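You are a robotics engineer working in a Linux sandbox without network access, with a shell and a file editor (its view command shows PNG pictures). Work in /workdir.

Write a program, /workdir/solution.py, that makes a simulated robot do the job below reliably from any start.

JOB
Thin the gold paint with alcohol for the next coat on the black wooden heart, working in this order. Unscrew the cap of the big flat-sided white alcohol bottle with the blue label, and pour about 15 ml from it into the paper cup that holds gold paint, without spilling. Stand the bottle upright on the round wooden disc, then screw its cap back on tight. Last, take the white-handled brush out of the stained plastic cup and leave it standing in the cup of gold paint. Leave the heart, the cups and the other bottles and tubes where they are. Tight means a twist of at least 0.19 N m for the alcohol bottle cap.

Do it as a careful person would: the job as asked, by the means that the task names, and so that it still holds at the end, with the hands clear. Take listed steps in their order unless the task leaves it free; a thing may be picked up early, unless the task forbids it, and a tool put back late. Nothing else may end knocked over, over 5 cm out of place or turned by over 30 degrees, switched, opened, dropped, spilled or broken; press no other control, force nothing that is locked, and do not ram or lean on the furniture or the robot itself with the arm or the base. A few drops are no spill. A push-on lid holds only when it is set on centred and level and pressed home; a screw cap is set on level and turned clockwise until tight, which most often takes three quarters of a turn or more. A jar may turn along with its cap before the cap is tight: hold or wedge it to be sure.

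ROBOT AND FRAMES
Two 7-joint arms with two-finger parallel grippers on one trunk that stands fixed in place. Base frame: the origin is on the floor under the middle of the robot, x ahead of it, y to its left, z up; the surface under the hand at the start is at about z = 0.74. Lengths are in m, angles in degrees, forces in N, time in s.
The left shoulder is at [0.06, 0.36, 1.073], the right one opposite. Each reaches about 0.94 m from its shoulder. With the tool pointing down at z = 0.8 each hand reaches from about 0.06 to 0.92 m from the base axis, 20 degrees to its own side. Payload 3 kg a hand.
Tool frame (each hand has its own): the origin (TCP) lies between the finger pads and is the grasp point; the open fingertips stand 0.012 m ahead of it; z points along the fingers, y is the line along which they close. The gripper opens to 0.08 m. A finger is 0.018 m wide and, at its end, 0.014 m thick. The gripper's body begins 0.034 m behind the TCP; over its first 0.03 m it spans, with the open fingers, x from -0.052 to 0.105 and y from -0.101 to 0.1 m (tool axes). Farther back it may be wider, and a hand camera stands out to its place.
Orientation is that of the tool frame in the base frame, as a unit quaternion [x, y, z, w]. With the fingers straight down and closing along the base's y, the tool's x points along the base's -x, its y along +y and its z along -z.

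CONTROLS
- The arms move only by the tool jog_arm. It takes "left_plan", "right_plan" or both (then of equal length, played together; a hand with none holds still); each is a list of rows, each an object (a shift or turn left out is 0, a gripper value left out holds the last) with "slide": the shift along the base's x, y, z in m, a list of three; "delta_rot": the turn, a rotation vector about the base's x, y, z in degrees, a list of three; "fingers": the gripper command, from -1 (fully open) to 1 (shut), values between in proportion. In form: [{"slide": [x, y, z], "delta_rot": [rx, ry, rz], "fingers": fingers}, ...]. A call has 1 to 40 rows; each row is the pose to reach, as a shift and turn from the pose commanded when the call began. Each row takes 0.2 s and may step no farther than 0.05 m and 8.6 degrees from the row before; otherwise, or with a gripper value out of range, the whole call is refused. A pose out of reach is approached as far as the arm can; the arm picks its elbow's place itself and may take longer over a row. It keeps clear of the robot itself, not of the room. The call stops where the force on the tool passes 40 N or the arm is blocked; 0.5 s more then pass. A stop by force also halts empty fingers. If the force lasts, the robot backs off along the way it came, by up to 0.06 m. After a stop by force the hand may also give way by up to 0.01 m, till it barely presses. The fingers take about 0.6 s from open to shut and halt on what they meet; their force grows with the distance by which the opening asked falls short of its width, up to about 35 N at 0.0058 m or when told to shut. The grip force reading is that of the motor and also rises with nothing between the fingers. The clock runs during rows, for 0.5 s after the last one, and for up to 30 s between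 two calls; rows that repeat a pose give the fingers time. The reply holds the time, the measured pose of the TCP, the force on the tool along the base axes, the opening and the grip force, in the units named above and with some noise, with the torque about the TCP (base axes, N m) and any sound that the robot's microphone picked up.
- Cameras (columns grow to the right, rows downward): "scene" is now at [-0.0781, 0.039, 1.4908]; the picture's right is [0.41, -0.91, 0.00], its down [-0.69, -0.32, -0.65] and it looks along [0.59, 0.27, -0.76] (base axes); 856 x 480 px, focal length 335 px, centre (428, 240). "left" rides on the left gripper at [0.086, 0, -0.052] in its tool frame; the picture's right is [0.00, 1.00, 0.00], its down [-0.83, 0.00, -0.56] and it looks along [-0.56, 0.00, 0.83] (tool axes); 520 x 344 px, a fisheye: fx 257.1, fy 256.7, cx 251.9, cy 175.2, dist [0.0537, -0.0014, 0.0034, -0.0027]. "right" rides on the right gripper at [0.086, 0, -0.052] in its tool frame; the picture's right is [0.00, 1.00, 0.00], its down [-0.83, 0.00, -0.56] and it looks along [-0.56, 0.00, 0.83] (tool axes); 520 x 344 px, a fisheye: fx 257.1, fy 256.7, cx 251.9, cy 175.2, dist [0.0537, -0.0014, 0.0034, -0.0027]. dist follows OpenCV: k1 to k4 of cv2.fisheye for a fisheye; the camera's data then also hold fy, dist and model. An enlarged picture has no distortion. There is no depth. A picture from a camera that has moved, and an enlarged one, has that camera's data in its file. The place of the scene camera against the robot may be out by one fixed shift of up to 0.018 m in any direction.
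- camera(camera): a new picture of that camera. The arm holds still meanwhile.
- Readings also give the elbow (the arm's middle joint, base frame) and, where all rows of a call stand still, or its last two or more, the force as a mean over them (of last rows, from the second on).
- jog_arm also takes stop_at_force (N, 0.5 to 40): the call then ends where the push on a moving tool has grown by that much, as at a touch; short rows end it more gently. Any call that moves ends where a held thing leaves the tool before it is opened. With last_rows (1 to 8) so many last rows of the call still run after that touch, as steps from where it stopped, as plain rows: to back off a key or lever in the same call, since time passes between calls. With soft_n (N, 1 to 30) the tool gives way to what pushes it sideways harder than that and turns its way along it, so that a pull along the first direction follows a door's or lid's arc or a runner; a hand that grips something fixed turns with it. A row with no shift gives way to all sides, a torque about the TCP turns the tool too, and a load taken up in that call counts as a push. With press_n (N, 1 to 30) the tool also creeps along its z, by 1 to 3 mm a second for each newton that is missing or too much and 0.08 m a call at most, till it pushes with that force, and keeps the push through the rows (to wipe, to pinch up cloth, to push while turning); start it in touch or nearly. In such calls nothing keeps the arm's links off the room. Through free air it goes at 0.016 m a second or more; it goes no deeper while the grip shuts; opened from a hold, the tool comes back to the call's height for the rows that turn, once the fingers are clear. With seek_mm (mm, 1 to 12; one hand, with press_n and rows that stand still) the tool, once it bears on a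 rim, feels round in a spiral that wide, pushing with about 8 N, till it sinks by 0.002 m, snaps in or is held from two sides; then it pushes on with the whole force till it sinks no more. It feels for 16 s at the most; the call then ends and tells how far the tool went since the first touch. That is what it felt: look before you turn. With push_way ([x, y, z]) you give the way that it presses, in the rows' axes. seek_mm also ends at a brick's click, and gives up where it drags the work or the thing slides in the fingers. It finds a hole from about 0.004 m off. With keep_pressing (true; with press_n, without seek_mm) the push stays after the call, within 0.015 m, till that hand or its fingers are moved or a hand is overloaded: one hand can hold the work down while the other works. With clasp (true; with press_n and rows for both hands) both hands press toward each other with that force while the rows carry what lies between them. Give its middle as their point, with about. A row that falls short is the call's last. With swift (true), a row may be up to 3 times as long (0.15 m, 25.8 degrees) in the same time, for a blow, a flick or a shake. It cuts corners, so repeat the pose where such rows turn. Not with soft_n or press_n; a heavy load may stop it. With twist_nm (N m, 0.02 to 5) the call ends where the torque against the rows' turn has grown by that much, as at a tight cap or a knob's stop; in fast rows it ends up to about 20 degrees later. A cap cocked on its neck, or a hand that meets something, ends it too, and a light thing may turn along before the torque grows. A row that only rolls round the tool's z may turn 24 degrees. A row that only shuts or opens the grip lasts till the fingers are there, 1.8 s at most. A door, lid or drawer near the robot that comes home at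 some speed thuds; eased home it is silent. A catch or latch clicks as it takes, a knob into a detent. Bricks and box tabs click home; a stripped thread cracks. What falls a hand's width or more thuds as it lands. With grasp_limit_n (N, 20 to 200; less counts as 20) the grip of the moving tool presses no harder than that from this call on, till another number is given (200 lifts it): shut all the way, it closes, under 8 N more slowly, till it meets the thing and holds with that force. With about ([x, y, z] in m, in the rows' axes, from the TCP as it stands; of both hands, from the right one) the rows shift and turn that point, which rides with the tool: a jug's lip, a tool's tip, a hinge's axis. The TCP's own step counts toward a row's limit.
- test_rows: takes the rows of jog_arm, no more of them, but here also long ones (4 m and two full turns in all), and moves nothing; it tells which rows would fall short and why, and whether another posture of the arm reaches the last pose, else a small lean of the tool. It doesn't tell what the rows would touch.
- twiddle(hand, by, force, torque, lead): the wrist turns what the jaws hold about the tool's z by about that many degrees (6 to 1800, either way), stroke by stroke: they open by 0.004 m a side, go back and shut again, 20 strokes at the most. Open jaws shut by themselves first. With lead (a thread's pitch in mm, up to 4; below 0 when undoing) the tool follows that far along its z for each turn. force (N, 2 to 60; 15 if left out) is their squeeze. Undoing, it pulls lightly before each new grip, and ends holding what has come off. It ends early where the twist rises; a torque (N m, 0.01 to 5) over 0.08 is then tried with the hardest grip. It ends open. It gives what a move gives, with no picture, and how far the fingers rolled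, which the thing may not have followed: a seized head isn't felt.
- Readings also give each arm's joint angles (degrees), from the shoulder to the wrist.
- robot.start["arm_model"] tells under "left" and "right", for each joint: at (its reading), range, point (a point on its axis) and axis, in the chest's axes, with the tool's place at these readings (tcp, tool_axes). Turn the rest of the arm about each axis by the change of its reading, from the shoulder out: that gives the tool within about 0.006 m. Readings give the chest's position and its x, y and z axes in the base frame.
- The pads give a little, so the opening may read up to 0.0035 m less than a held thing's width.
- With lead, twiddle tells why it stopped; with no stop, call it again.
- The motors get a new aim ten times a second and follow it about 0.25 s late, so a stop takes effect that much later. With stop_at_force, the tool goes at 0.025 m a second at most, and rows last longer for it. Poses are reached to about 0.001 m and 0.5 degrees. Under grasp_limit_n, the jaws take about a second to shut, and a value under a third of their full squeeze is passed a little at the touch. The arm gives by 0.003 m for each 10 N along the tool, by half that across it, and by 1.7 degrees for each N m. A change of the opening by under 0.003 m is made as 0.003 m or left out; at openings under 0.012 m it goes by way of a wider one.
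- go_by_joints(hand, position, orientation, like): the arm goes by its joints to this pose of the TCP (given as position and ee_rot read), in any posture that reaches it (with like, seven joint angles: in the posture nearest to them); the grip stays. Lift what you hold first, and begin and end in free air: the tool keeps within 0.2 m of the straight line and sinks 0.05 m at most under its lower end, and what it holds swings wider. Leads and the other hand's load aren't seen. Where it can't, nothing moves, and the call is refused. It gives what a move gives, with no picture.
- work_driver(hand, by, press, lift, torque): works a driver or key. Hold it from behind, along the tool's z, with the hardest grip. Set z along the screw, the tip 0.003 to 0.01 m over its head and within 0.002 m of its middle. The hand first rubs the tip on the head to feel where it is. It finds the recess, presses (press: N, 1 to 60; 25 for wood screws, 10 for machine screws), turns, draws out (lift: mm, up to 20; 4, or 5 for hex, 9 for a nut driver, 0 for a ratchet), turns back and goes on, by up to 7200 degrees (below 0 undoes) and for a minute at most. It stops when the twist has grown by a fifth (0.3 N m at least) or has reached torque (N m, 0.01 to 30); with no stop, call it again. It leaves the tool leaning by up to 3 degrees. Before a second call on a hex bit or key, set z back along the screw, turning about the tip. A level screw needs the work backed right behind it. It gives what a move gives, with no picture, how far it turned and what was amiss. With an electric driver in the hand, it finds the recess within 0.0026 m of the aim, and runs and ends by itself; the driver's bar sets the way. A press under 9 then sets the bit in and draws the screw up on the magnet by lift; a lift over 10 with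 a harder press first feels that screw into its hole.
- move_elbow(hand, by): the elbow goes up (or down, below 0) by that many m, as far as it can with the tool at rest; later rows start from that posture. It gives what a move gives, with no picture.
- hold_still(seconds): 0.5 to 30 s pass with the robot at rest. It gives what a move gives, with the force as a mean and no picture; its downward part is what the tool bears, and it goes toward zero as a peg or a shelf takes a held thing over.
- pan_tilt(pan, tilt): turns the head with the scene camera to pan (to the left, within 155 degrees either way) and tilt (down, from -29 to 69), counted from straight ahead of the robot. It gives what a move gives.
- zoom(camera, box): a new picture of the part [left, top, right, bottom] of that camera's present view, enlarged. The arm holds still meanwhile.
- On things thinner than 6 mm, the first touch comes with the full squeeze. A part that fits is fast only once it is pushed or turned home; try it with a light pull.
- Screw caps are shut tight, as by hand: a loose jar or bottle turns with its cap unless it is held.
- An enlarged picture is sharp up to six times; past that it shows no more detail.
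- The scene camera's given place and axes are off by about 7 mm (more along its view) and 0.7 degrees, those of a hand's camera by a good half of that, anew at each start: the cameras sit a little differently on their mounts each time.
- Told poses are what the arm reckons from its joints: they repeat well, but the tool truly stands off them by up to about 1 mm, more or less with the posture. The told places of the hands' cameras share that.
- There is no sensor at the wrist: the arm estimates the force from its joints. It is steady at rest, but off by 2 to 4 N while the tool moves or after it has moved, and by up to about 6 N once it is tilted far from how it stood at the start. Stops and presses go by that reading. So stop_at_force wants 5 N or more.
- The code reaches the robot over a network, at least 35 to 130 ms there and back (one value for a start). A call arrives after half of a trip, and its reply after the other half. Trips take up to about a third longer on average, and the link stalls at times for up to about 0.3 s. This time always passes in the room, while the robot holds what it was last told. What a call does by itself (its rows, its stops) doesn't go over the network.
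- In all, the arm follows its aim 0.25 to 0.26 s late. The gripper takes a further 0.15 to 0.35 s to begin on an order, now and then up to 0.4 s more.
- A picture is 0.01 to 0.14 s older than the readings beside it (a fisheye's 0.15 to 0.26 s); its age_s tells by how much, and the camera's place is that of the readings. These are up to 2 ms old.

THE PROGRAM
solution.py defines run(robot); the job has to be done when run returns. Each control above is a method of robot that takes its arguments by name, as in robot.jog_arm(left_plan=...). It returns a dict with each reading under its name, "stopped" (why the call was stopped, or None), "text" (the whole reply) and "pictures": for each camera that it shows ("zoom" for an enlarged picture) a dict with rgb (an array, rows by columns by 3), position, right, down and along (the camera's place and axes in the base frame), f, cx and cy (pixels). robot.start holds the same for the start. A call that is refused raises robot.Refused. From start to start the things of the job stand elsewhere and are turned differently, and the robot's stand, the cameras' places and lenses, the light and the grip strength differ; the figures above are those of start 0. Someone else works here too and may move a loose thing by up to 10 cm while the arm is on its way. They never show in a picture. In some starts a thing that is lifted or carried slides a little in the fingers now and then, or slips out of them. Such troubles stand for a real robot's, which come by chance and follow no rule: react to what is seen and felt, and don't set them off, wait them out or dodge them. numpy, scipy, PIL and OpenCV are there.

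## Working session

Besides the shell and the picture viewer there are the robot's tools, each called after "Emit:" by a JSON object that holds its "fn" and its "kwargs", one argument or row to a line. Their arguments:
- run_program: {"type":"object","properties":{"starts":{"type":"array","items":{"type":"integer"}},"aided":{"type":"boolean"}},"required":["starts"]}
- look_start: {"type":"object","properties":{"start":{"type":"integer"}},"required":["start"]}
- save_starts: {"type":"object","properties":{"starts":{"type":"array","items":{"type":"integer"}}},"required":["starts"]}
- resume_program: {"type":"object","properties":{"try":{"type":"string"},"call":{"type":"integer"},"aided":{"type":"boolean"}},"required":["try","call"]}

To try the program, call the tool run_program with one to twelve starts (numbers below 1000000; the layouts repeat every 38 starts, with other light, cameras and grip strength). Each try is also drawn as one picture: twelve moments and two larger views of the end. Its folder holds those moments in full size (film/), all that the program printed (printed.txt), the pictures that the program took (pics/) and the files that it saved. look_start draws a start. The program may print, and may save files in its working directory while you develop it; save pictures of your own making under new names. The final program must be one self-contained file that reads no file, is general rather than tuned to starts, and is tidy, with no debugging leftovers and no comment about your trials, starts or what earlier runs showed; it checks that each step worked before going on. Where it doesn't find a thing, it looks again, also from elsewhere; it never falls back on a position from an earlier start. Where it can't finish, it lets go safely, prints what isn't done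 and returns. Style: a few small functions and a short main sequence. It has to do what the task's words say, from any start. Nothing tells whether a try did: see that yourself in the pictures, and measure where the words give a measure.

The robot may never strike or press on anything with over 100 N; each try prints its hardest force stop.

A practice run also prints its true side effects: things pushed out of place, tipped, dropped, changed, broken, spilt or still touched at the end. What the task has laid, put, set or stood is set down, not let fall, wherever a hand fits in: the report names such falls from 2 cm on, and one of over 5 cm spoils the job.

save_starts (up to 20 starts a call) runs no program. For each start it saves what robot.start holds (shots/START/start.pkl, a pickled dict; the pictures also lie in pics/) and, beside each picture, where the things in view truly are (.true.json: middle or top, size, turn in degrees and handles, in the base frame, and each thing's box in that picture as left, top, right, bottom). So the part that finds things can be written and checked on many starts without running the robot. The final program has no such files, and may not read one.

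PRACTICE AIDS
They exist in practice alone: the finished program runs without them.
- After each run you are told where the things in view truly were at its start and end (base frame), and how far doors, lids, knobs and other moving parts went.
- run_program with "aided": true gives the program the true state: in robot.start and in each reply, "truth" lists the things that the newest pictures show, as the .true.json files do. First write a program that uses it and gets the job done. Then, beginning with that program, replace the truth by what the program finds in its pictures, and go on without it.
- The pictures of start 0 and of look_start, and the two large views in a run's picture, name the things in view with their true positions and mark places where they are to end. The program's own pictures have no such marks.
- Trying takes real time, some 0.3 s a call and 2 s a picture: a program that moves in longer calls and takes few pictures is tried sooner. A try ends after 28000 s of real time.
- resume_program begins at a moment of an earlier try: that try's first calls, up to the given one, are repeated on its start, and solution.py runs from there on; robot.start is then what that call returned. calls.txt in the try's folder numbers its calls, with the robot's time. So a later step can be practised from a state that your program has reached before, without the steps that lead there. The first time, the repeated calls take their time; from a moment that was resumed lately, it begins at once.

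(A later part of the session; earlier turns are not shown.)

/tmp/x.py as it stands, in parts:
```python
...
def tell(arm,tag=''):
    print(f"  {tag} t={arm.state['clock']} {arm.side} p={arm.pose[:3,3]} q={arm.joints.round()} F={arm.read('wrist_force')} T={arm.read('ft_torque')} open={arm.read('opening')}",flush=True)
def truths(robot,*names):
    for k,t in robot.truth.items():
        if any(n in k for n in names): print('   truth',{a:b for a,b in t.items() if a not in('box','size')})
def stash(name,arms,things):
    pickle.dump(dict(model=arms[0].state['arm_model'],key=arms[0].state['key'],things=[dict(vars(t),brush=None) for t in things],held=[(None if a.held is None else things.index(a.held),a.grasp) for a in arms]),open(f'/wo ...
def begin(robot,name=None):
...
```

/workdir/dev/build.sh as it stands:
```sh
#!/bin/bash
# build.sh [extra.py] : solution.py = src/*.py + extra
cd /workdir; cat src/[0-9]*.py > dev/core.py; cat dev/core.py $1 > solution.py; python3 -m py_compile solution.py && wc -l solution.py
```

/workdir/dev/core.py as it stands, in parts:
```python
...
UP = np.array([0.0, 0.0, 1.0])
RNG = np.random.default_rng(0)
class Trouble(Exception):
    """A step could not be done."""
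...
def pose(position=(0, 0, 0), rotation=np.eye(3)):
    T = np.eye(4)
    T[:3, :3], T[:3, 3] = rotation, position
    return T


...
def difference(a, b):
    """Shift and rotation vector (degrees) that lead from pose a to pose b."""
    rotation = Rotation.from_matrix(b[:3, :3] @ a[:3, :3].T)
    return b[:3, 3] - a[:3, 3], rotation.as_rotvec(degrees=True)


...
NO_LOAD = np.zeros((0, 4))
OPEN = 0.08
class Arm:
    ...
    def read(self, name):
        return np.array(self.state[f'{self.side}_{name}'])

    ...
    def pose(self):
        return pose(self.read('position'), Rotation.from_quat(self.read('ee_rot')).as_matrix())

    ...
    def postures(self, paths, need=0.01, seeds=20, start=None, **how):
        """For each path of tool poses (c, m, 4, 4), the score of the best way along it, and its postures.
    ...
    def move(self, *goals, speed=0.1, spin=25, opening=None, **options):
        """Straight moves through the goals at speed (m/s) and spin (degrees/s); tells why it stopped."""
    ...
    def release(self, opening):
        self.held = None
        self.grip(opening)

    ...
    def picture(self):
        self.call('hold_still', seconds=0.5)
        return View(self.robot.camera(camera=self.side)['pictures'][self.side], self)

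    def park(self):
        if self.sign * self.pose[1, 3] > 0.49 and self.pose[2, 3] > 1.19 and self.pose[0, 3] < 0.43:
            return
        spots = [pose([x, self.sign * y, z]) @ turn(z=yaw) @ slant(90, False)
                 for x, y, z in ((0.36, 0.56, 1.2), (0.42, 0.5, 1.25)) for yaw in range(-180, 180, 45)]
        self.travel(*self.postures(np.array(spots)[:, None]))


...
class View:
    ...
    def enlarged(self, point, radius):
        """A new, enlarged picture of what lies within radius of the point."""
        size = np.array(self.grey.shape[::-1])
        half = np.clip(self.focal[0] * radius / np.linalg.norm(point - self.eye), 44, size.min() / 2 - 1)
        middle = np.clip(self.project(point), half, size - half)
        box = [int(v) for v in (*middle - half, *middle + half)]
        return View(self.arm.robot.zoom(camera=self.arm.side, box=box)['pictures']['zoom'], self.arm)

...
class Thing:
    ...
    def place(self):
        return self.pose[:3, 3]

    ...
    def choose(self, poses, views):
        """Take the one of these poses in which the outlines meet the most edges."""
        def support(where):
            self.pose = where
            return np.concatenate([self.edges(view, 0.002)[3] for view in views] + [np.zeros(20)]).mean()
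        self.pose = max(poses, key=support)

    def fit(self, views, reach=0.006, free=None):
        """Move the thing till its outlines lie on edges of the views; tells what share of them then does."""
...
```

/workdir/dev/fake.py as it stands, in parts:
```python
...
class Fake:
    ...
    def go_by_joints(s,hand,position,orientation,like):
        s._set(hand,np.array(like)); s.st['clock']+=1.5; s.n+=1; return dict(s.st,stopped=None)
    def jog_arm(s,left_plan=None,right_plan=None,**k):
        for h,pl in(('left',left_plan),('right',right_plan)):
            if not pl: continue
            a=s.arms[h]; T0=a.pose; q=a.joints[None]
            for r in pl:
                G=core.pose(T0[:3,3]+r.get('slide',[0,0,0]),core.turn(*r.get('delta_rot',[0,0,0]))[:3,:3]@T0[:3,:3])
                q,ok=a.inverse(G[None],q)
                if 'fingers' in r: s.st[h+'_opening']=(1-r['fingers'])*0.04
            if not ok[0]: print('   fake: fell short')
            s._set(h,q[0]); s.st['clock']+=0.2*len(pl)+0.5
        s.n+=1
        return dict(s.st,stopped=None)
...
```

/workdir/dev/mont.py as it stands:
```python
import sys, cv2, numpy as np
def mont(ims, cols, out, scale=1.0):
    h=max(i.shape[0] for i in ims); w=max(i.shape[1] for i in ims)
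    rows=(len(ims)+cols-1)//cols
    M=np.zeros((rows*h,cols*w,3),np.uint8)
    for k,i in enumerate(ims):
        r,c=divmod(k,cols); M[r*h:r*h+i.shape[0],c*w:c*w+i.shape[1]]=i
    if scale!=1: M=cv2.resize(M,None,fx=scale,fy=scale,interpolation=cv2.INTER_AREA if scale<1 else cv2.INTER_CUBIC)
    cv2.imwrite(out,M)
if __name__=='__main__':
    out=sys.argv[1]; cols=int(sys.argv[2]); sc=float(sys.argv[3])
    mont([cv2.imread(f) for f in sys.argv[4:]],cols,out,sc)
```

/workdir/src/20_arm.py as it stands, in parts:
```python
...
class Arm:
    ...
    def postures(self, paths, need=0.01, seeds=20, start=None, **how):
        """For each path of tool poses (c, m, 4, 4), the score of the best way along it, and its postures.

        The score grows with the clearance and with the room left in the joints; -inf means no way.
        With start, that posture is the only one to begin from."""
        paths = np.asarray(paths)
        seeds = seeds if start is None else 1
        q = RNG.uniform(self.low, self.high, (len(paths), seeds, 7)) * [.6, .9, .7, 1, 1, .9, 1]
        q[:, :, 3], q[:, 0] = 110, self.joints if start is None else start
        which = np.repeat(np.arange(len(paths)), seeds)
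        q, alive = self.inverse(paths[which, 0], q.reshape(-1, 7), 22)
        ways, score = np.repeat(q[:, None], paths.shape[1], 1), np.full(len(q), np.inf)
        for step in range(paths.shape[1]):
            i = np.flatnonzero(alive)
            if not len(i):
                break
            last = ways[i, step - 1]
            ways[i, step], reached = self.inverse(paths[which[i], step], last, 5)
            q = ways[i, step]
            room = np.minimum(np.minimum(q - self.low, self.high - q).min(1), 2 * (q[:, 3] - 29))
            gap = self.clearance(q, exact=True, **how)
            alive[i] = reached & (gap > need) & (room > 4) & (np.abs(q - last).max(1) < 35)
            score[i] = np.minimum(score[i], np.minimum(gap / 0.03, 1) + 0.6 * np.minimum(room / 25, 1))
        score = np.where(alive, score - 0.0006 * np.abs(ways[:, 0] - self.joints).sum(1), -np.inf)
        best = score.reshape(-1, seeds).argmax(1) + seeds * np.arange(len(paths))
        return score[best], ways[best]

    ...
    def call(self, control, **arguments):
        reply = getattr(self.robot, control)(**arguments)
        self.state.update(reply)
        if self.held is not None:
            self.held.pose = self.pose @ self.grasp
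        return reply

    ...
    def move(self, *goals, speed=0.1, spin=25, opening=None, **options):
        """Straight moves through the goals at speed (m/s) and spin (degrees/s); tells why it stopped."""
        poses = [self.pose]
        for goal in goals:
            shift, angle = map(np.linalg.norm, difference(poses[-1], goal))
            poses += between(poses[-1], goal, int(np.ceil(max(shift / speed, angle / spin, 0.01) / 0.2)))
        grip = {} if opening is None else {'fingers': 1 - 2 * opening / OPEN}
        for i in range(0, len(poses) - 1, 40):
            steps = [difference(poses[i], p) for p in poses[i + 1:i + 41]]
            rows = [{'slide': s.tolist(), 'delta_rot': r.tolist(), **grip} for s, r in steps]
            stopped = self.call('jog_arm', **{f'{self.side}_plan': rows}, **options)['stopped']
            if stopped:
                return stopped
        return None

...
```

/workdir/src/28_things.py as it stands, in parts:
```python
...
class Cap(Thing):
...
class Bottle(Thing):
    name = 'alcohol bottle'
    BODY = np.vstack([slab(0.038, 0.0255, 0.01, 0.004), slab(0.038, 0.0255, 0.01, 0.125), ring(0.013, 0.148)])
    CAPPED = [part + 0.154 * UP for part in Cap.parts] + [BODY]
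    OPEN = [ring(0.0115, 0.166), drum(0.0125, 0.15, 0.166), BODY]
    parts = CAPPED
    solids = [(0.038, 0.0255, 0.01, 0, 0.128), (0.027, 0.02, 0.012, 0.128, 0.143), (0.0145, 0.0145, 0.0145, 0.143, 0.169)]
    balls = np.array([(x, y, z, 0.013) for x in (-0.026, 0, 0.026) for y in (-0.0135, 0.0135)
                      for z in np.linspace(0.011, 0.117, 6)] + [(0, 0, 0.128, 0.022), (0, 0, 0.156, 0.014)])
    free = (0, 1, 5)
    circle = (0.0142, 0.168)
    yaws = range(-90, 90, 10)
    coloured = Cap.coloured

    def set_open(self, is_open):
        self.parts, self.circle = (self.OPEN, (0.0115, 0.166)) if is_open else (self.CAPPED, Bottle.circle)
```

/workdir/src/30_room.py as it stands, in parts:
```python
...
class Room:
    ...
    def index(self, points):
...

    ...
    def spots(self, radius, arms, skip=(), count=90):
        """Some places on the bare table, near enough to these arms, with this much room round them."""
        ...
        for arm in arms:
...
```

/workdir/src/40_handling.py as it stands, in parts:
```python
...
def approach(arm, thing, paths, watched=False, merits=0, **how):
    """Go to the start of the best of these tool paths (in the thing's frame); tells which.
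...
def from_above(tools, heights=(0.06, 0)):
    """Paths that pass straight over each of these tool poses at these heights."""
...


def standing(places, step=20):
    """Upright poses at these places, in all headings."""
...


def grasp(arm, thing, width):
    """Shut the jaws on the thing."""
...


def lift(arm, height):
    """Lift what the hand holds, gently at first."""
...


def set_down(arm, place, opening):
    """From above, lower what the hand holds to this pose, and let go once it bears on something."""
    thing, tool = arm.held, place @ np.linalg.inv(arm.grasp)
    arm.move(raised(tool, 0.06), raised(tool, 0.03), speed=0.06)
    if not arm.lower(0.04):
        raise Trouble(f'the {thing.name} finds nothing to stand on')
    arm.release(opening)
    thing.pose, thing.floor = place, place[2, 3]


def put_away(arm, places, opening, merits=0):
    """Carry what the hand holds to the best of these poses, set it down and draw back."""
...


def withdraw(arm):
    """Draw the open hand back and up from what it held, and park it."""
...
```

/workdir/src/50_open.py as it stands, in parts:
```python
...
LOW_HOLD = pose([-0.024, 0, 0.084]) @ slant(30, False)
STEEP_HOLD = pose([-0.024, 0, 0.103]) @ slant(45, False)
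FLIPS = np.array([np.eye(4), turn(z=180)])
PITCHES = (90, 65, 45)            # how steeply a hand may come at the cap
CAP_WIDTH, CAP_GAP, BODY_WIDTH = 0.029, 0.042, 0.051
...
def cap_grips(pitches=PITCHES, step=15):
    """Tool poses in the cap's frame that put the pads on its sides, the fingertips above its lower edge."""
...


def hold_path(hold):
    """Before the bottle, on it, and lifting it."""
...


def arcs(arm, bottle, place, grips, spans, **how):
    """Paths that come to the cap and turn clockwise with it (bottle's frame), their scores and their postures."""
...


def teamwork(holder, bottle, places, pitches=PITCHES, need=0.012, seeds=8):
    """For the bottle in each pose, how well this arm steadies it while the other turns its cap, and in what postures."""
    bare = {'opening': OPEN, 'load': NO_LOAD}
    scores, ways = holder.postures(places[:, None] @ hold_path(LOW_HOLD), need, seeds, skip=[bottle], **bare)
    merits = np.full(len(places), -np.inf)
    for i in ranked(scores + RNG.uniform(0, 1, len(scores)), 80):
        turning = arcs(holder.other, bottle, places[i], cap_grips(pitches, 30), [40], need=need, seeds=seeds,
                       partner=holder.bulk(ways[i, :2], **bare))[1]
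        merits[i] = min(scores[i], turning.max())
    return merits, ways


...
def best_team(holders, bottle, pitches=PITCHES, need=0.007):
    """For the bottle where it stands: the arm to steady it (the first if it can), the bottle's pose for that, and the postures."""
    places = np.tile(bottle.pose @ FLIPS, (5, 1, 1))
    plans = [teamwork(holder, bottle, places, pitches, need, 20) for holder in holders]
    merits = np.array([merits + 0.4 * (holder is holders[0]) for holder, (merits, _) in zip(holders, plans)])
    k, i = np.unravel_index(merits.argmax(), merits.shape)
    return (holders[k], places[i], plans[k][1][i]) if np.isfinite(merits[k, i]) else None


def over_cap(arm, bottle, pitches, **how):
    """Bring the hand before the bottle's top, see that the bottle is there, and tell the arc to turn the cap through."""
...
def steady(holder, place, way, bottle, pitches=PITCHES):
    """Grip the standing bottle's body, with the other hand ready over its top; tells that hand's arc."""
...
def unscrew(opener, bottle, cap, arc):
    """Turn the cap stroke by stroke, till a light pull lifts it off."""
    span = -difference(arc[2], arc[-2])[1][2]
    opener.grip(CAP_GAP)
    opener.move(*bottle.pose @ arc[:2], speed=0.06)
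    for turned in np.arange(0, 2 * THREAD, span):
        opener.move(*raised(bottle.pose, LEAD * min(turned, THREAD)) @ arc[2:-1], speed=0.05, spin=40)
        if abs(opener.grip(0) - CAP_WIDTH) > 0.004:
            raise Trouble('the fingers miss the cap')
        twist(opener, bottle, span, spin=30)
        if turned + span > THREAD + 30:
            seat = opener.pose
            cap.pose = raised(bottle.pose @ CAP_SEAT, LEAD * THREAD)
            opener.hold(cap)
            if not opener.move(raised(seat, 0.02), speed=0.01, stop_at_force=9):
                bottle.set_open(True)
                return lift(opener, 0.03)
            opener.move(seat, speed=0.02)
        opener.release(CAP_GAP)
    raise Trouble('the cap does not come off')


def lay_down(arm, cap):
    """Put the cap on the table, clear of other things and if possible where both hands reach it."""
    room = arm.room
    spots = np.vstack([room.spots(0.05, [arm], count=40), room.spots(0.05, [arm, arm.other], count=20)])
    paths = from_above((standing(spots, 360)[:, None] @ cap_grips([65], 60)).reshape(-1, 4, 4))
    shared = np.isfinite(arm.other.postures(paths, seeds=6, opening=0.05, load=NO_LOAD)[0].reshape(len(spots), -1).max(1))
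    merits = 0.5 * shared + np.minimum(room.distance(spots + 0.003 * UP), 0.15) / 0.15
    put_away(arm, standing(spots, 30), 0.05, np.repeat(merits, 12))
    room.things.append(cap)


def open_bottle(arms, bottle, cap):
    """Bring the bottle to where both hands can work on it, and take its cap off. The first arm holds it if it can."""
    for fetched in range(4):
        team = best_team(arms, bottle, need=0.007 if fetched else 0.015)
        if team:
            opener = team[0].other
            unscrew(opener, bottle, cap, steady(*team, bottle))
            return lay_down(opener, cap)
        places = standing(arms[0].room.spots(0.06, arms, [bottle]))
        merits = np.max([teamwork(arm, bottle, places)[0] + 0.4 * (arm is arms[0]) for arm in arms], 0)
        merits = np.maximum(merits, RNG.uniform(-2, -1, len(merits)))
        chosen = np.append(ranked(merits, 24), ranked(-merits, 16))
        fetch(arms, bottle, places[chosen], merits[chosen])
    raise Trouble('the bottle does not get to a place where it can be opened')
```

View /tmp/m.png

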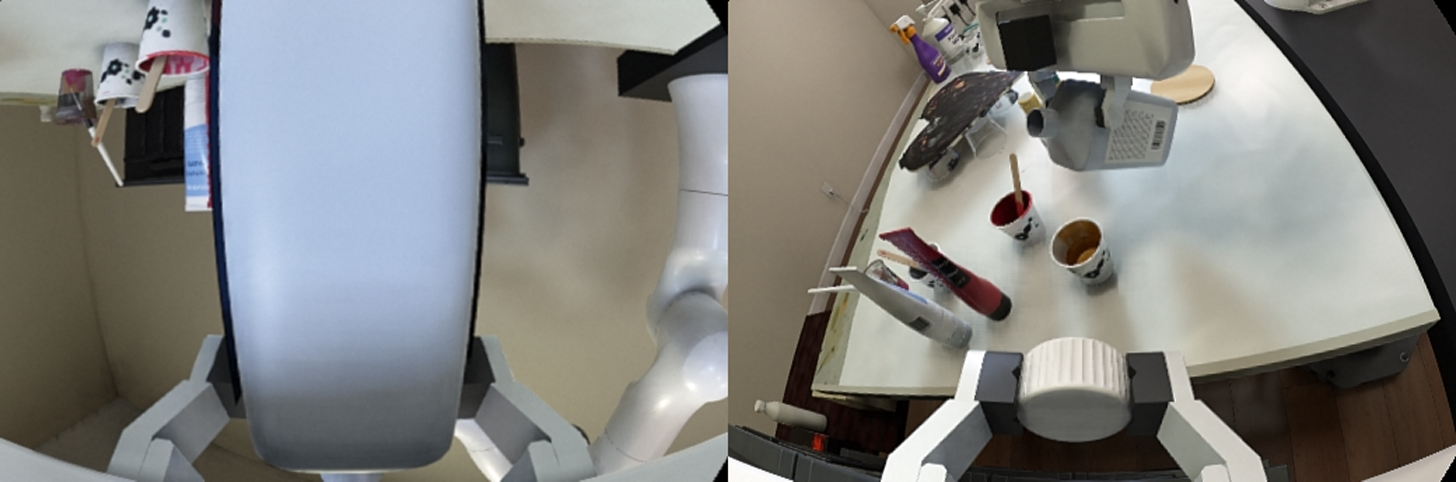

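```bash
cd /workdir; python3 - <<'EOF'
p='/workdir/src/50_open.py'; s=open(p).read()
s=s.replace("scores, ways = holder.postures(places[:, None] @ hold_path(LOW_HOLD), need, seeds, skip=[bottle], **bare)","scores, ways = holder.postures(places[:, None] @ hold_path(LOW_HOLD), need, seeds, skip=[bottle], partner=holder.other.column, **bare)")
s=s.replace('''            opener = team[0].other
            unscrew(opener, bottle, cap, steady(*team, bottle))
            return lay_down(opener, cap)
''','''            holder = team[0]
            unscrew(holder.other, bottle, cap, steady(*team, bottle))
            holder.release(OPEN)
            withdraw(holder)
            return lay_down(holder.other, cap)
''')
s=s.replace("spots = np.vstack([room.spots(0.05, [arm], count=40), room.spots(0.05, [arm, arm.other], count=20)])","spots = np.vstack([room.spots(0.05, [arm], count=60), room.spots(0.05, [arm, arm.other], count=40)])")
s=s.replace("shared = np.isfinite(arm.other.postures(paths, seeds=6, opening=0.05, load=NO_LOAD)[0].reshape(len(spots), -1).max(1))","shared = arm.other.postures(paths, seeds=6, opening=0.05, partner=arm.column)[0].reshape(len(spots), -1).max(1) > 0")
open(p,'w').write(s)
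p='/workdir/src/40_handling.py'; s=open(p).read()
s=s.replace('''def set_down(''','''def slid(arm, views):
    """See how the bottle now sits in this hand; tells how far its top has moved in it."""
    bottle, before = arm.held, arm.held.pose
    bottle.choose([before @ pose(UP * -depth) for depth in np.arange(-0.003, 0.04, 0.003)], views)
    if bottle.fit(views, 0.004, free=(0, 1, 2, 4)) < 0.3:
        bottle.pose = before
        raise Trouble('the bottle does not show in the hand')
    arm.hold(bottle)
    return np.linalg.norm((bottle.pose - before) @ [0, 0, 0.166, 1])


def set_down(''')
open(p,'w').write(s)
EOF
cat > src/55_carry.py <<'EOF'


# ---------------------------------------------------------------- carrying the open bottle

def reach(arm, hold, bottle, places):
    """How well this arm takes the bottle in this hold, from either end, were it standing in each of these poses."""
    paths = (places[:, None] @ FLIPS).reshape(-1, 1, 4, 4) @ hold_path(hold)
    scores = arm.postures(paths, 0.011, skip=[bottle], opening=OPEN, load=NO_LOAD, partner=arm.other.column)[0]
    return scores.reshape(-1, 2).max(1)


def take(arm, hold, bottle):
    """Grip the standing bottle's body and lift it, while the other hand watches."""
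    arm.grip(OPEN)
    i = approach(arm, bottle, FLIPS[:, None] @ hold_path(hold), watched=True, need=0.006, seeds=60)
    bottle.pose = bottle.pose @ FLIPS[i]
    arm.move(*bottle.pose @ hold_path(hold)[:2], speed=0.06)
    grasp(arm, bottle, BODY_WIDTH)
    lift(arm, 0.08)
    if slid(arm, [arm.other.picture()]) > 0.008:
        raise Trouble('the bottle slides in the fingers')
    arm.other.park()


def take_up(pourer, hold, bottle):
    """Get the bottle into the pourer's hand; where that can't reach it, it is first stood elsewhere."""
    if not np.isfinite(reach(pourer, hold, bottle, bottle.pose[None])[0]):
        options = list(itertools.product((pourer, pourer.other), (LOW_HOLD, STEEP_HOLD)))
        places = standing(pourer.room.spots(0.06, [pourer, pourer.other], [bottle], 40))
        merits = reach(pourer, hold, bottle, places)
        carrier, grip = max(options, key=lambda option: min(reach(*option, bottle, bottle.pose[None])[0],
                                                            np.minimum(merits, reach(*option, bottle, places)).max()))
        take(carrier, grip, bottle)
        put_away(carrier, places, OPEN, merits)
    take(pourer, hold, bottle)


def stand_on(disc, arm, bottle):
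    """Stand the held bottle on the disc, turned so that both hands can work on it if they can at all."""
    places = standing(UP * 0.006, 15)
    team = np.max([teamwork(holder, bottle, disc.pose @ places)[0] for holder in (arm, arm.other)], 0)
    merits = np.maximum(np.maximum(team, np.roll(team, len(team) // 2)), -1)
    i = approach(arm, disc, from_above(places @ np.linalg.inv(arm.grasp), (0.09, 0)), True, merits, opening=OPEN, seeds=40)
    slid(arm, [arm.other.picture()])
    set_down(arm, disc.pose @ places[i], OPEN)
    arm.other.park()
    withdraw(arm)
EOF
cat > src/70_close.py <<'EOF'


# ---------------------------------------------------------------- capping

def capping_plan(arms, bottle, cap):
    """The arm that screws the cap on, its pitch, and how the other one steadies the bottle (None: it can't)."""
    able = [(arm, pitch) for pitch in PITCHES for arm in arms
            if arm.postures(from_above(cap.pose @ cap_grips([pitch])), 0.008, skip=[cap], opening=0.05)[0].max() > -np.inf
            and arcs(arm, bottle, bottle.pose, cap_grips([pitch]), [40], need=0.007)[1].max() > -np.inf]
    for arm, pitch in able:
        team = best_team([arm.other], bottle, [pitch])
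        if team:
            return arm, pitch, team
    if not able:
        raise Trouble('no hand reaches both the cap and the bottle')
    return *able[0], None


def pick_cap(arm, cap, pitch):
    paths = from_above(cap_grips([pitch]))
    arm.grip(0.05)
    i = approach(arm, cap, paths, need=0.006, seeds=40)
    arm.move(*cap.pose @ paths[i], speed=0.05)
    grasp(arm, cap, CAP_WIDTH)
    arm.room.things.remove(cap)
    lift(arm, 0.06)
EOF
cat > dev/x_4.py <<'EOF'
def run(robot):
    robot,arms,things=begin(robot); R,L=arms; bottle,cup,disc,tumbler,brush,cap=things
    def where(tag): print(tag,'t',R.state['clock'],'bottle',bottle.place,round(np.degrees(np.arctan2(bottle.pose[1,0],bottle.pose[0,0]))),'cap',cap.place,'disc',disc.place); truths(robot,'alcohol','blank')
    R.park(); L.park()
    P,hold=(L,LOW_HOLD) if disc.place[0]<0.7 else (R,STEEP_HOLD)
    open_bottle([P,P.other],bottle,cap); where('opened')
    take_up(P,hold,bottle); where('taken')
    stand_on(disc,P,bottle); where('stood')
    arm,pitch,team=capping_plan(arms,bottle,cap); print(arm.side,pitch,team is not None)
    pick_cap(arm,cap,pitch); where('cap')
    arc=steady(*team,bottle,[pitch]) if team else over_cap(arm,bottle,[pitch]); where('over'); tell(arm)
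    v=arm.picture(); v.enlarged(cap.place+0.007*UP,0.03); v.enlarged(bottle.place+0.16*UP,0.04)
    bottle.arc=arc; stash(f"c{R.state['key'][0]:.4f}",arms,things); print(f"c{R.state['key'][0]:.4f}")
EOF
cat dev/x_common.py dev/x_4.py > /tmp/x.py; dev/build.sh /tmp/x.py
```

```text
1294 solution.py
```

Emit:
{"fn": "run_program", "kwargs": {
  "starts": [51,55],
  "aided": true
}}

```text
start 51: the program crashed; ended at 291 s after 164 calls; force stops 0; side effects: none; picture: runs/017_start51/film.png
truly, at the start (base frame, m): alcohol bottle middle [0.93, 0.114, 0.823], turned 92.0 degrees; gold paint cup middle [0.499, 0.133, 0.768], turned 99.0 degrees; round blank middle [0.35, -0.15, 0.743], turned -14.0 degrees; art brush middle [0.822, 0.133, 0.814], turned 179.0 degrees; gold paint flip lid middle [0.532, -0.154, 0.836], turned to -0.0 degrees (shut 0.0, open 150.0); pearl paint flip lid middle [0.557, -0.098, 0.836], turned to -0.0 degrees (shut 0.0, open 150.0); gold paint cap middle [0.532, -0.154, 0.824], turned -1.0 degrees; pearl paint cap middle [0.557, -0.098, 0.824], turned -5.0 degrees; gold paint bottle middle [0.532, -0.154, 0.784], turned -1.0 degrees; pearl paint bottle middle [0.557, -0.098, 0.784], turned -5.0 degrees; red paint tube middle [0.623, 0.16, 0.83], turned 173.0 degrees; texture paste tube middle [0.68, 0.189, 0.837], turned 169.0 degrees; red stir stick middle [0.577, 0.046, 0.791], turned -20.0 degrees; portion cup middle [0.694, -0.17, 0.766], turned 161.0 degrees; tube cap middle [0.623, 0.16, 0.751], turned 173.0 degrees; red paint cup middle [0.585, 0.061, 0.768], turned -6.0 degrees
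truly, at the end (base frame, m): alcohol bottle middle [0.419, -0.407, 0.823], turned 61.0 degrees; round blank middle [0.35, -0.15, 0.743], turned -14.0 degrees; art brush middle [0.822, 0.133, 0.814], turned 179.0 degrees; gold paint flip lid middle [0.532, -0.154, 0.836], turned to -0.0 degrees (shut 0.0, open 150.0); gold paint cap middle [0.532, -0.154, 0.824], turned -1.0 degrees; gold paint bottle middle [0.532, -0.154, 0.784], turned -1.0 degrees; portion cup middle [0.691, -0.299, 0.766], turned 157.0 degrees; pearl paint bottle middle [0.557, -0.098, 0.784], turned -5.0 degrees; portion cup middle [0.694, -0.17, 0.766], turned 161.0 degrees; alcohol bottle cap middle [0.24, -0.145, 0.747], turned 16.0 degrees; craft brush middle [0.449, -0.627, 0.744], turned -180.0 degrees; painted heart middle [0.747, -0.257, 0.795], turned -90.0 degrees; portion cup middle [0.814, -0.322, 0.766], turned 143.0 degrees; small heart middle [0.737, -0.598, 0.743], turned 10.0 degrees; portion cup middle [0.805, -0.162, 0.766], turned 152.0 degrees; sponge middle [0.495, -0.725, 0.756]
truly, parts that move: gold paint flip lid turns from 0 (shut) to 150 (open) degrees: -0 at the start, -0 to -0 on the way, -0 at the end; pearl paint flip lid turns from 0 (shut) to 150 (open) degrees: -0 at the start, -0 to -0 on the way, -0 at the end; box lid turns from 0 (shut) to 170 (open) degrees: -0 at the start, -0 to -0 on the way, -0 at the end
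opened t 246.5 bottle [ 0.4193 -0.4067  0.74  ] -118 cap [ 0.24  -0.144  0.74 ] disc [ 0.3508 -0.15    0.74  ]
   truth {'name': 'alcohol bottle', 'centre': [0.419, -0.407, 0.823], 'yaw': 61.0, 'tilt': 0, 'foot_top_z': [0.74, 0.906]}
   truth {'name': 'round blank', 'centre': [0.35, -0.15, 0.743], 'yaw': -14.0, 'tilt': 0, 'foot_top_z': [0.74, 0.746]}
   truth {'name': 'alcohol bottle cap', 'centre': [0.24, -0.145, 0.747], 'yaw': 16.0, 'tilt': 0, 'foot_top_z': [0.74, 0.755]}
Traceback (most recent call last):
  File "solution.py", line 1288, in run
    take_up(P,hold,bottle); where('taken')
    ~~~~~~~^^^^^^^^^^^^^^^
  File "solution.py", line 1210, in take_up
    take(pourer, hold, bottle)
    ~~~~^^^^^^^^^^^^^^^^^^^^^^
  File "solution.py", line 1190, in take
    i = approach(arm, bottle, FLIPS[:, None] @ hold_path(hold), watched=True, need=0.006, seeds=60)
  File "solution.py", line 962, in approach
    if unmoved(thing, arm.other if watched else arm):
       ~~~~~~~^^^^^^^^^^^^^^^^^^^^^^^^^^^^^^^^^^^^^^
  File "solution.py", line 948, in unmoved
    search(thing, arm, view)
    ~~~~~~^^^^^^^^^^^^^^^^^^
  File "solution.py", line 940, in search
    raise Trouble(f'the {thing.name} is nowhere to be seen')
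<run_path>.Trouble: the alcohol bottle is nowhere to be seen

start 55: the program crashed; ended at 87 s after 33 calls; force stops 0; side effects: none; picture: runs/017_start55/film.png
truly, at the start (base frame, m): alcohol bottle middle [0.237, -0.344, 0.823], turned 101.0 degrees; gold paint cup middle [0.49, -0.324, 0.768], turned 2.0 degrees; round blank middle [0.91, -0.36, 0.743], turned 123.0 degrees; art brush middle [0.428, -0.483, 0.814], turned -1.0 degrees; texture paste tube middle [0.571, -0.539, 0.837], turned -11.0 degrees; alcohol bottle cap middle [0.237, -0.344, 0.902], turned 101.0 degrees; painted heart middle [0.503, -0.093, 0.795], turned 90.0 degrees; silver stir stick middle [0.518, -0.454, 0.791], turned -93.0 degrees; portion cup middle [0.436, -0.028, 0.766], turned -37.0 degrees; stained cup middle [0.428, -0.457, 0.771], turned 159.0 degrees; red paint tube middle [0.627, -0.51, 0.83], turned -7.0 degrees; alcohol sprayer trigger middle [0.285, 0.244, 0.92], turned to -0.0 degrees (shut 0.0, open 20.0); silver paint cup middle [0.536, -0.455, 0.768], turned 166.0 degrees; portion cup middle [0.445, -0.188, 0.766], turned -28.0 degrees; portion cup middle [0.556, -0.179, 0.766], turned -19.0 degrees; tube cap middle [0.57, -0.539, 0.754], turned -11.0 degrees
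truly, at the end (base frame, m): alcohol bottle middle [0.647, 0.205, 0.823], turned 120.0 degrees; gold paint cup middle [0.49, -0.324, 0.768], turned 2.0 degrees; round blank middle [0.91, -0.36, 0.743], turned 123.0 degrees; art brush middle [0.428, -0.483, 0.814], turned -1.0 degrees; alcohol bottle cap middle [0.647, 0.205, 0.902], turned 120.0 degrees; craft brush middle [0.801, 0.278, 0.744], turned 0.0 degrees; small heart middle [0.513, 0.248, 0.743], turned -170.0 degrees; portion cup middle [0.559, -0.051, 0.766], turned -23.0 degrees; sanding block middle [0.655, 0.375, 0.755], turned 94.0 degrees; sponge middle [0.755, 0.375, 0.756]; wet plaque middle [0.535, 0.365, 0.743], turned 98.0 degrees; painted heart middle [0.503, -0.093, 0.795], turned 90.0 degrees; gold paint flip lid middle [0.718, -0.196, 0.836], turned to -0.0 degrees (shut 0.0, open 150.0); gold paint cap middle [0.718, -0.196, 0.824], turned 180.0 degrees; pouring cup middle [0.385, 0.225, 0.775], turned 90.0 degrees; gold paint bottle middle [0.718, -0.196, 0.784], turned 180.0 degrees
truly, parts that move: alcohol sprayer trigger turns from 0 (shut) to 20 (open) degrees: -0 at the start, -0 to -0 on the way, -0 at the end; gold paint flip lid turns from 0 (shut) to 150 (open) degrees: -0 at the start, -0 to -0 on the way, -0 at the end; pearl paint flip lid turns from 0 (shut) to 150 (open) degrees: -0 at the start, -0 to -0 on the way, -0 at the end; medium pump slides from 0 (shut) to 13 (open) mm: -0 at the start, -0 to -0 on the way, -0 at the end; heat tool switch turns from 9 (shut) to -9 (open) degrees: 9 at the start, 9 to 9 on the way, 9 at the end; box lid turns from 0 (shut) to 170 (open) degrees: -0 at the start, -0 to -0 on the way, -0 at the end
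Traceback (most recent call last):
  File "solution.py", line 1287, in run
    open_bottle([P,P.other],bottle,cap); where('opened')
    ~~~~~~~~~~~^^^^^^^^^^^^^^^^^^^^^^^^
  File "solution.py", line 1166, in open_bottle
    unscrew(holder.other, bottle, cap, steady(*team, bottle))
                                       ~~~~~~^^^^^^^^^^^^^^^
  File "solution.py", line 1115, in steady
    grasp(holder, bottle, BODY_WIDTH)
    ~~~~~^^^^^^^^^^^^^^^^^^^^^^^^^^^^
  File "solution.py", line 980, in grasp
    raise Trouble(f'the fingers miss the {thing.name}')
<run_path>.Trouble: the fingers miss the alcohol bottle
```

```bash
cd /workdir; cat > dev/lg.py <<'EOF'
import sys,json,numpy as np
d=sys.argv[1]; a=int(sys.argv[2]) if len(sys.argv)>2 else 0; b=int(sys.argv[3]) if len(sys.argv)>3 else 9999
L=[json.loads(l) for l in open(f'/workdir/runs/{d}/log.jsonl')]
if a<0: a+=len(L)
for i,e in list(enumerate(L))[a:b]:
    r,k=e['r'],e['args']
    if 'clock' not in r: print(i,e['name'],k.get('camera',''),r.get('refused','')[:100]); continue
    s='left' if 'left_plan' in k or k.get('hand')=='left' else 'right' if 'right_plan' in k or k.get('hand')=='right' else None
    if not s: print(i,e['name'],r['clock']); continue
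    o={x:y for x,y in k.items() if x not in('left_plan','right_plan','position','orientation','like','hand')}
    pl=k.get(s+'_plan'); last=f"{len(pl)}r "+' '.join(f'{x[0]}={np.round(y,3)}' for x,y in pl[-1].items()) if pl else ''
    print(i,e['name'][:6],s[0],r['clock'],r[s+'_position'],'F',r[s+'_wrist_force'],'T',r[s+'_ft_torque'],'o',r[s+'_opening'],last,o or '',(r.get('stopped') or '')[:110])
EOF
python3 dev/lg.py 017_start55 -6; ls runs/017_start51/pics | grep png | tr '\n' ' '; cd runs/017_start51/pics; python3 ../../../dev/mont.py /tmp/m.png 3 1 $(ls *.png | tail -10 | head -6)
```

```text
28 go_by_ l 80.8 [0.5412, 0.4588, 1.0937] F [1.9, 1.7, -1.5] T [-0.14, 0.09, 0.11] o 0.05   
29 go_by_ l 82.8 [0.6481, 0.2039, 0.9772] F [0.3, 1.9, -1.3] T [-0.17, 0.06, 0.08] o 0.05   
30 hold_still 83.9
31 camera left 
32 jog_ar r 85.1 [0.6917, 0.1325, 0.8593] F [-1.1, -0.1, -1.3] T [-0.11, -0.09, -0.19] o 0.08 7r s=[-0.028  0.054 -0.035] d=[-0.000e+00  1.000e-03  3.226e+00]  
33 jog_ar r 86.6 [0.6916, 0.1324, 0.8593] F [-1.1, 0.0, -1.2] T [-0.12, -0.1, -0.18] o 0.0 1r f=1.0  
000_left.png 000_right.png 000_scene.png 014_left.png 048_right.png 053_right.png 165_right.png 168_right.png 172_right.png 175_right.png 178_right.png 181_right.png 184_right.png 188_right.png 191_right.png 195_right.png 
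```

View /tmp/m.png

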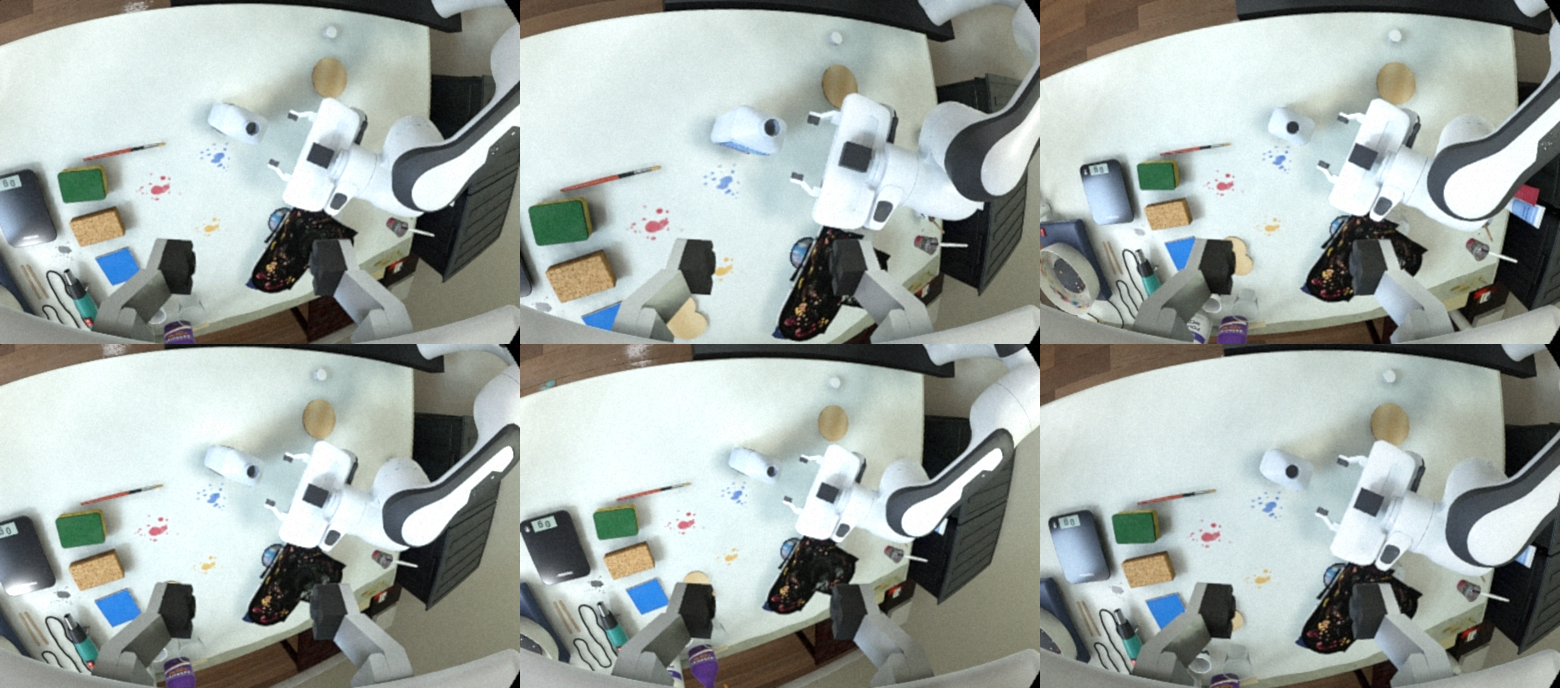

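```bash
cd /workdir; python3 dev/lg.py 017_start55 20; python3 -c "
import json
L=[json.loads(l) for l in open('runs/017_start55/log.jsonl')]
print(L[32]['tail']); print(L[32]['r'].keys()); print(L[32]['r']['right_joint angles'],L[32]['r']['left_joint angles'],L[32]['r']['stopped'])"; ls runs/017_start55/film
```

```text
20 go_by_ l 61.8 [0.6618, 0.3382, 1.0145] F [1.3, 1.1, -2.7] T [-0.31, 0.13, 0.26] o 0.05   
21 go_by_ l 63.9 [0.6162, 0.4617, 1.0596] F [1.5, 1.1, -1.0] T [-0.35, 0.14, 0.24] o 0.05   
22 go_by_ l 65.2 [0.5486, 0.5413, 1.1023] F [2.0, -0.4, -3.0] T [-0.15, 0.14, 0.07] o 0.05   
23 go_by_ l 67.2 [0.3601, 0.5595, 1.2002] F [2.2, 1.5, -2.0] T [-0.26, 0.21, 0.09] o 0.05   
24 jog_ar r 69.2 [0.3601, -0.5603, 1.2002] F [0.4, -0.4, 0.5] T [-0.03, -0.06, -0.06] o 0.08 1r f=-1.0  
25 go_by_ r 71.5 [0.5015, -0.4865, 1.1411] F [0.1, -0.2, 0.4] T [-0.16, -0.08, 0.07] o 0.08   
26 go_by_ r 75.5 [0.6881, 0.1054, 0.888] F [-0.5, -0.6, -0.1] T [-0.07, -0.15, -0.05] o 0.08   
27 go_by_ r 76.5 [0.6899, 0.1309, 0.8596] F [-0.1, -0.8, -2.1] T [0.01, -0.27, 0.0] o 0.08   
28 go_by_ l 80.8 [0.5412, 0.4588, 1.0937] F [1.9, 1.7, -1.5] T [-0.14, 0.09, 0.11] o 0.05   
29 go_by_ l 82.8 [0.6481, 0.2039, 0.9772] F [0.3, 1.9, -1.3] T [-0.17, 0.06, 0.08] o 0.05   
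30 hold_still 83.9
31 camera left 
32 jog_ar r 85.1 [0.6917, 0.1325, 0.8593] F [-1.1, -0.1, -1.3] T [-0.11, -0.09, -0.19] o 0.08 7r s=[-0.028  0.054 -0.035] d=[-0.000e+00  1.000e-03  3.226e+00]  
33 jog_ar r 86.6 [0.6916, 0.1324, 0.8593] F [-1.1, 0.0, -1.2] T [-0.12, -0.1, -0.18] o 0.0 1r f=1.0  
, tilt: [-45.0, 55.3]
dict_keys(['stopped', 'clock', 'left_position', 'left_ee_rot', 'left_wrist_force', 'left_ft_torque', 'left_opening', 'left_grip_force', 'left_joint angles', 'left_elbow', 'right_position', 'right_ee_rot', 'right_wrist_force', 'right_ft_torque', 'right_opening', 'right_grip_force', 'right_joint angles', 'right_elbow', 'right hand out of reach, approached as far as the arm can', "right joints allow a turn about the tool's z of", 'chest position', 'chest axes', 'head pan, tilt', 'truth'])
[11.3, 89.0, 57.0, 29.6, 1.7, 78.0, -100.1] [81.6, 63.7, -88.1, 106.9, 65.3, 80.9, -52.8] None
00_0s.png
01_6s.png
02_30s.png
03_36s.png
04_42s.png
05_48s.png
06_62s.png
07_67s.png
08_76s.png
09_81s.png
10_87s.png
11_87s.png
```

View /workdir/runs/017_start55/film.png

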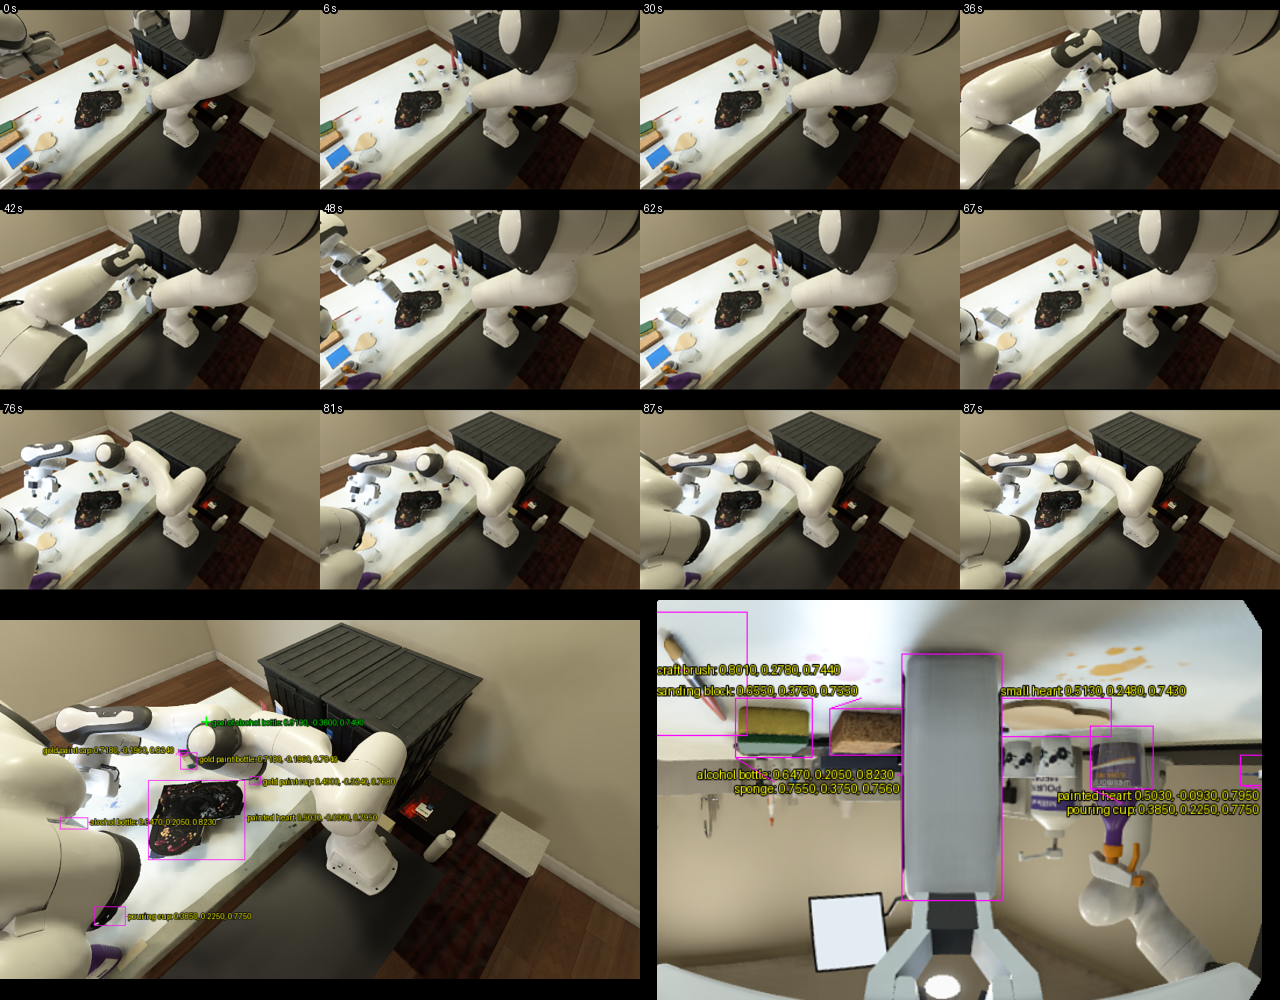

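```bash
cd /workdir; cat dev/replay.py; python3 - <<'EOF'
p='/workdir/src/20_arm.py'; s=open(p).read()
s=s.replace("room = np.minimum(np.minimum(q - self.low, self.high - q).min(1), 2 * (q[:, 3] - 29))","room = np.minimum(np.minimum(q - self.low, self.high - q).min(1), q[:, 3] - 30)")
s=s.replace("(gap > need) & (room > 4) &","(gap > need) & (room > 500 * need) &")
s=s.replace('''            stopped = self.call('jog_arm', **{f'{self.side}_plan': rows}, **options)['stopped']
            if stopped:
                return stopped
''','''            reply = self.call('jog_arm', **{f'{self.side}_plan': rows}, **options)
            if reply['stopped']:
                return reply['stopped']
            if 'out of reach' in reply['text'] and np.linalg.norm(difference(self.pose, poses[i + len(rows)])[0]) > 0.003:
                raise Trouble(f'the {self.side} arm falls short')
''')
open(p,'w').write(s)
p='/workdir/src/28_things.py'; s=open(p).read()
s=s[:s.index("    free = (0, 1, 5)")]+'''    free = (0, 1, 5)
    yaws = range(-90, 90, 10)
    capped = True

    @property
    def parts(self):
        return self.CAPPED if self.capped else self.OPEN

    @property
    def circle(self):
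        return (0.0142, 0.168) if self.capped else (0.0108, 0.166)

    def coloured(self, red, green, blue):
        return Cap.coloured(self, red, green, blue) if self.capped else max(red, green, blue) < 0.75
'''
s=s.replace("    parts = CAPPED\n","")
open(p,'w').write(s)
p='/workdir/src/50_open.py'; s=open(p).read()
s=s.replace("bottle.set_open(True)","bottle.capped = False")
s=s.replace('''"""For the bottle where it stands: the arm to steady it (the first if it can), the bottle's pose for that, and the postures."""''','''"""For the bottle where it stands: the best arm to steady it, the bottle's pose for that and the postures; or None."""''')
s=s.replace("merits = np.array([merits + 0.4 * (holder is holders[0]) for holder, (merits, _) in zip(holders, plans)])","merits = np.array([plan[0] for plan in plans])")
s=s.replace('''def open_bottle(arms, bottle, cap):
    """Bring the bottle to where both hands can work on it, and take its cap off. The first arm holds it if it can."""
''','''def open_bottle(pourer, hold, bottle, cap):
    """Bring the bottle to where both hands can work on it, and take its cap off."""
    arms = [pourer, pourer.other]
''')
s=s.replace("merits = np.max([teamwork(arm, bottle, places)[0] + 0.4 * (arm is arms[0]) for arm in arms], 0)\n        merits = np.maximum(merits, RNG.uniform(-2, -1, len(merits)))","merits = np.max([teamwork(arm, bottle, places)[0] for arm in arms], 0) + 0.3 * (reach(pourer, hold, bottle, places) > 0.5)\n        merits = np.maximum(merits, RNG.uniform(-2, -1, len(merits)))")
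s=s.replace("arms[0].room","pourer.room")
open(p,'w').write(s)
p='/workdir/dev/fake.py'; s=open(p).read()
s=s.replace("        s.n+=1\n        return dict(s.st,stopped=None)","        s.n+=1\n        return dict(s.st,stopped=None,text='' if ok[0] else 'out of reach')").replace("            if not ok[0]: print('   fake: fell short')\n","")
open(p,'w').write(s)
EOF
dev/build.sh
```

```text
import sys; sys.path.insert(0,'/workdir/dev')
import json,glob,cv2,numpy as np, core, truth
np.set_printoptions(precision=4,suppress=True,linewidth=160)
def pic(f):
    p=json.load(open(f[:-4]+'.json')); p['rgb']=cv2.imread(f)[...,::-1].copy(); return p
def views(d,room=None,first=0,last=10**6,hook=None):
    """Rebuild the views of a logged run."""
    n=int(d.rstrip('/').split('start')[-1]); log=[json.loads(l) for l in open(d+'/log.jsonl')]
    state={k:v for k,v in truth.start(n%38).items() if k!='pictures'}; state.update(log[0]['r'])
    L,R=[core.Arm(None,state,s,room) for s in('left','right')]; L.other,R.other=R,L
    files=[f for f in sorted(glob.glob(d+'/pics/*.png'),key=lambda f:int(f.split('/')[-1].split('_')[0])) if int(f.split('/')[-1].split('_')[0])>0]
    out=[]; k=0
    for e in log[1:]:
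        state.update(e['r'])
        if e['name'] in('camera','zoom') and 'refused' not in e['r']:
            f=files[k]; k+=1; c=e['args']['camera']
            if c=='scene' or not first<=k-1<=last: continue
            v=core.View(pic(f),L if c=='left' else R); v.file=f; v.state=dict(state); out.append(v)
    return out,(L,R)
def show(v): return v.colour[...,::-1].astype(np.uint8)
1257 solution.py
```

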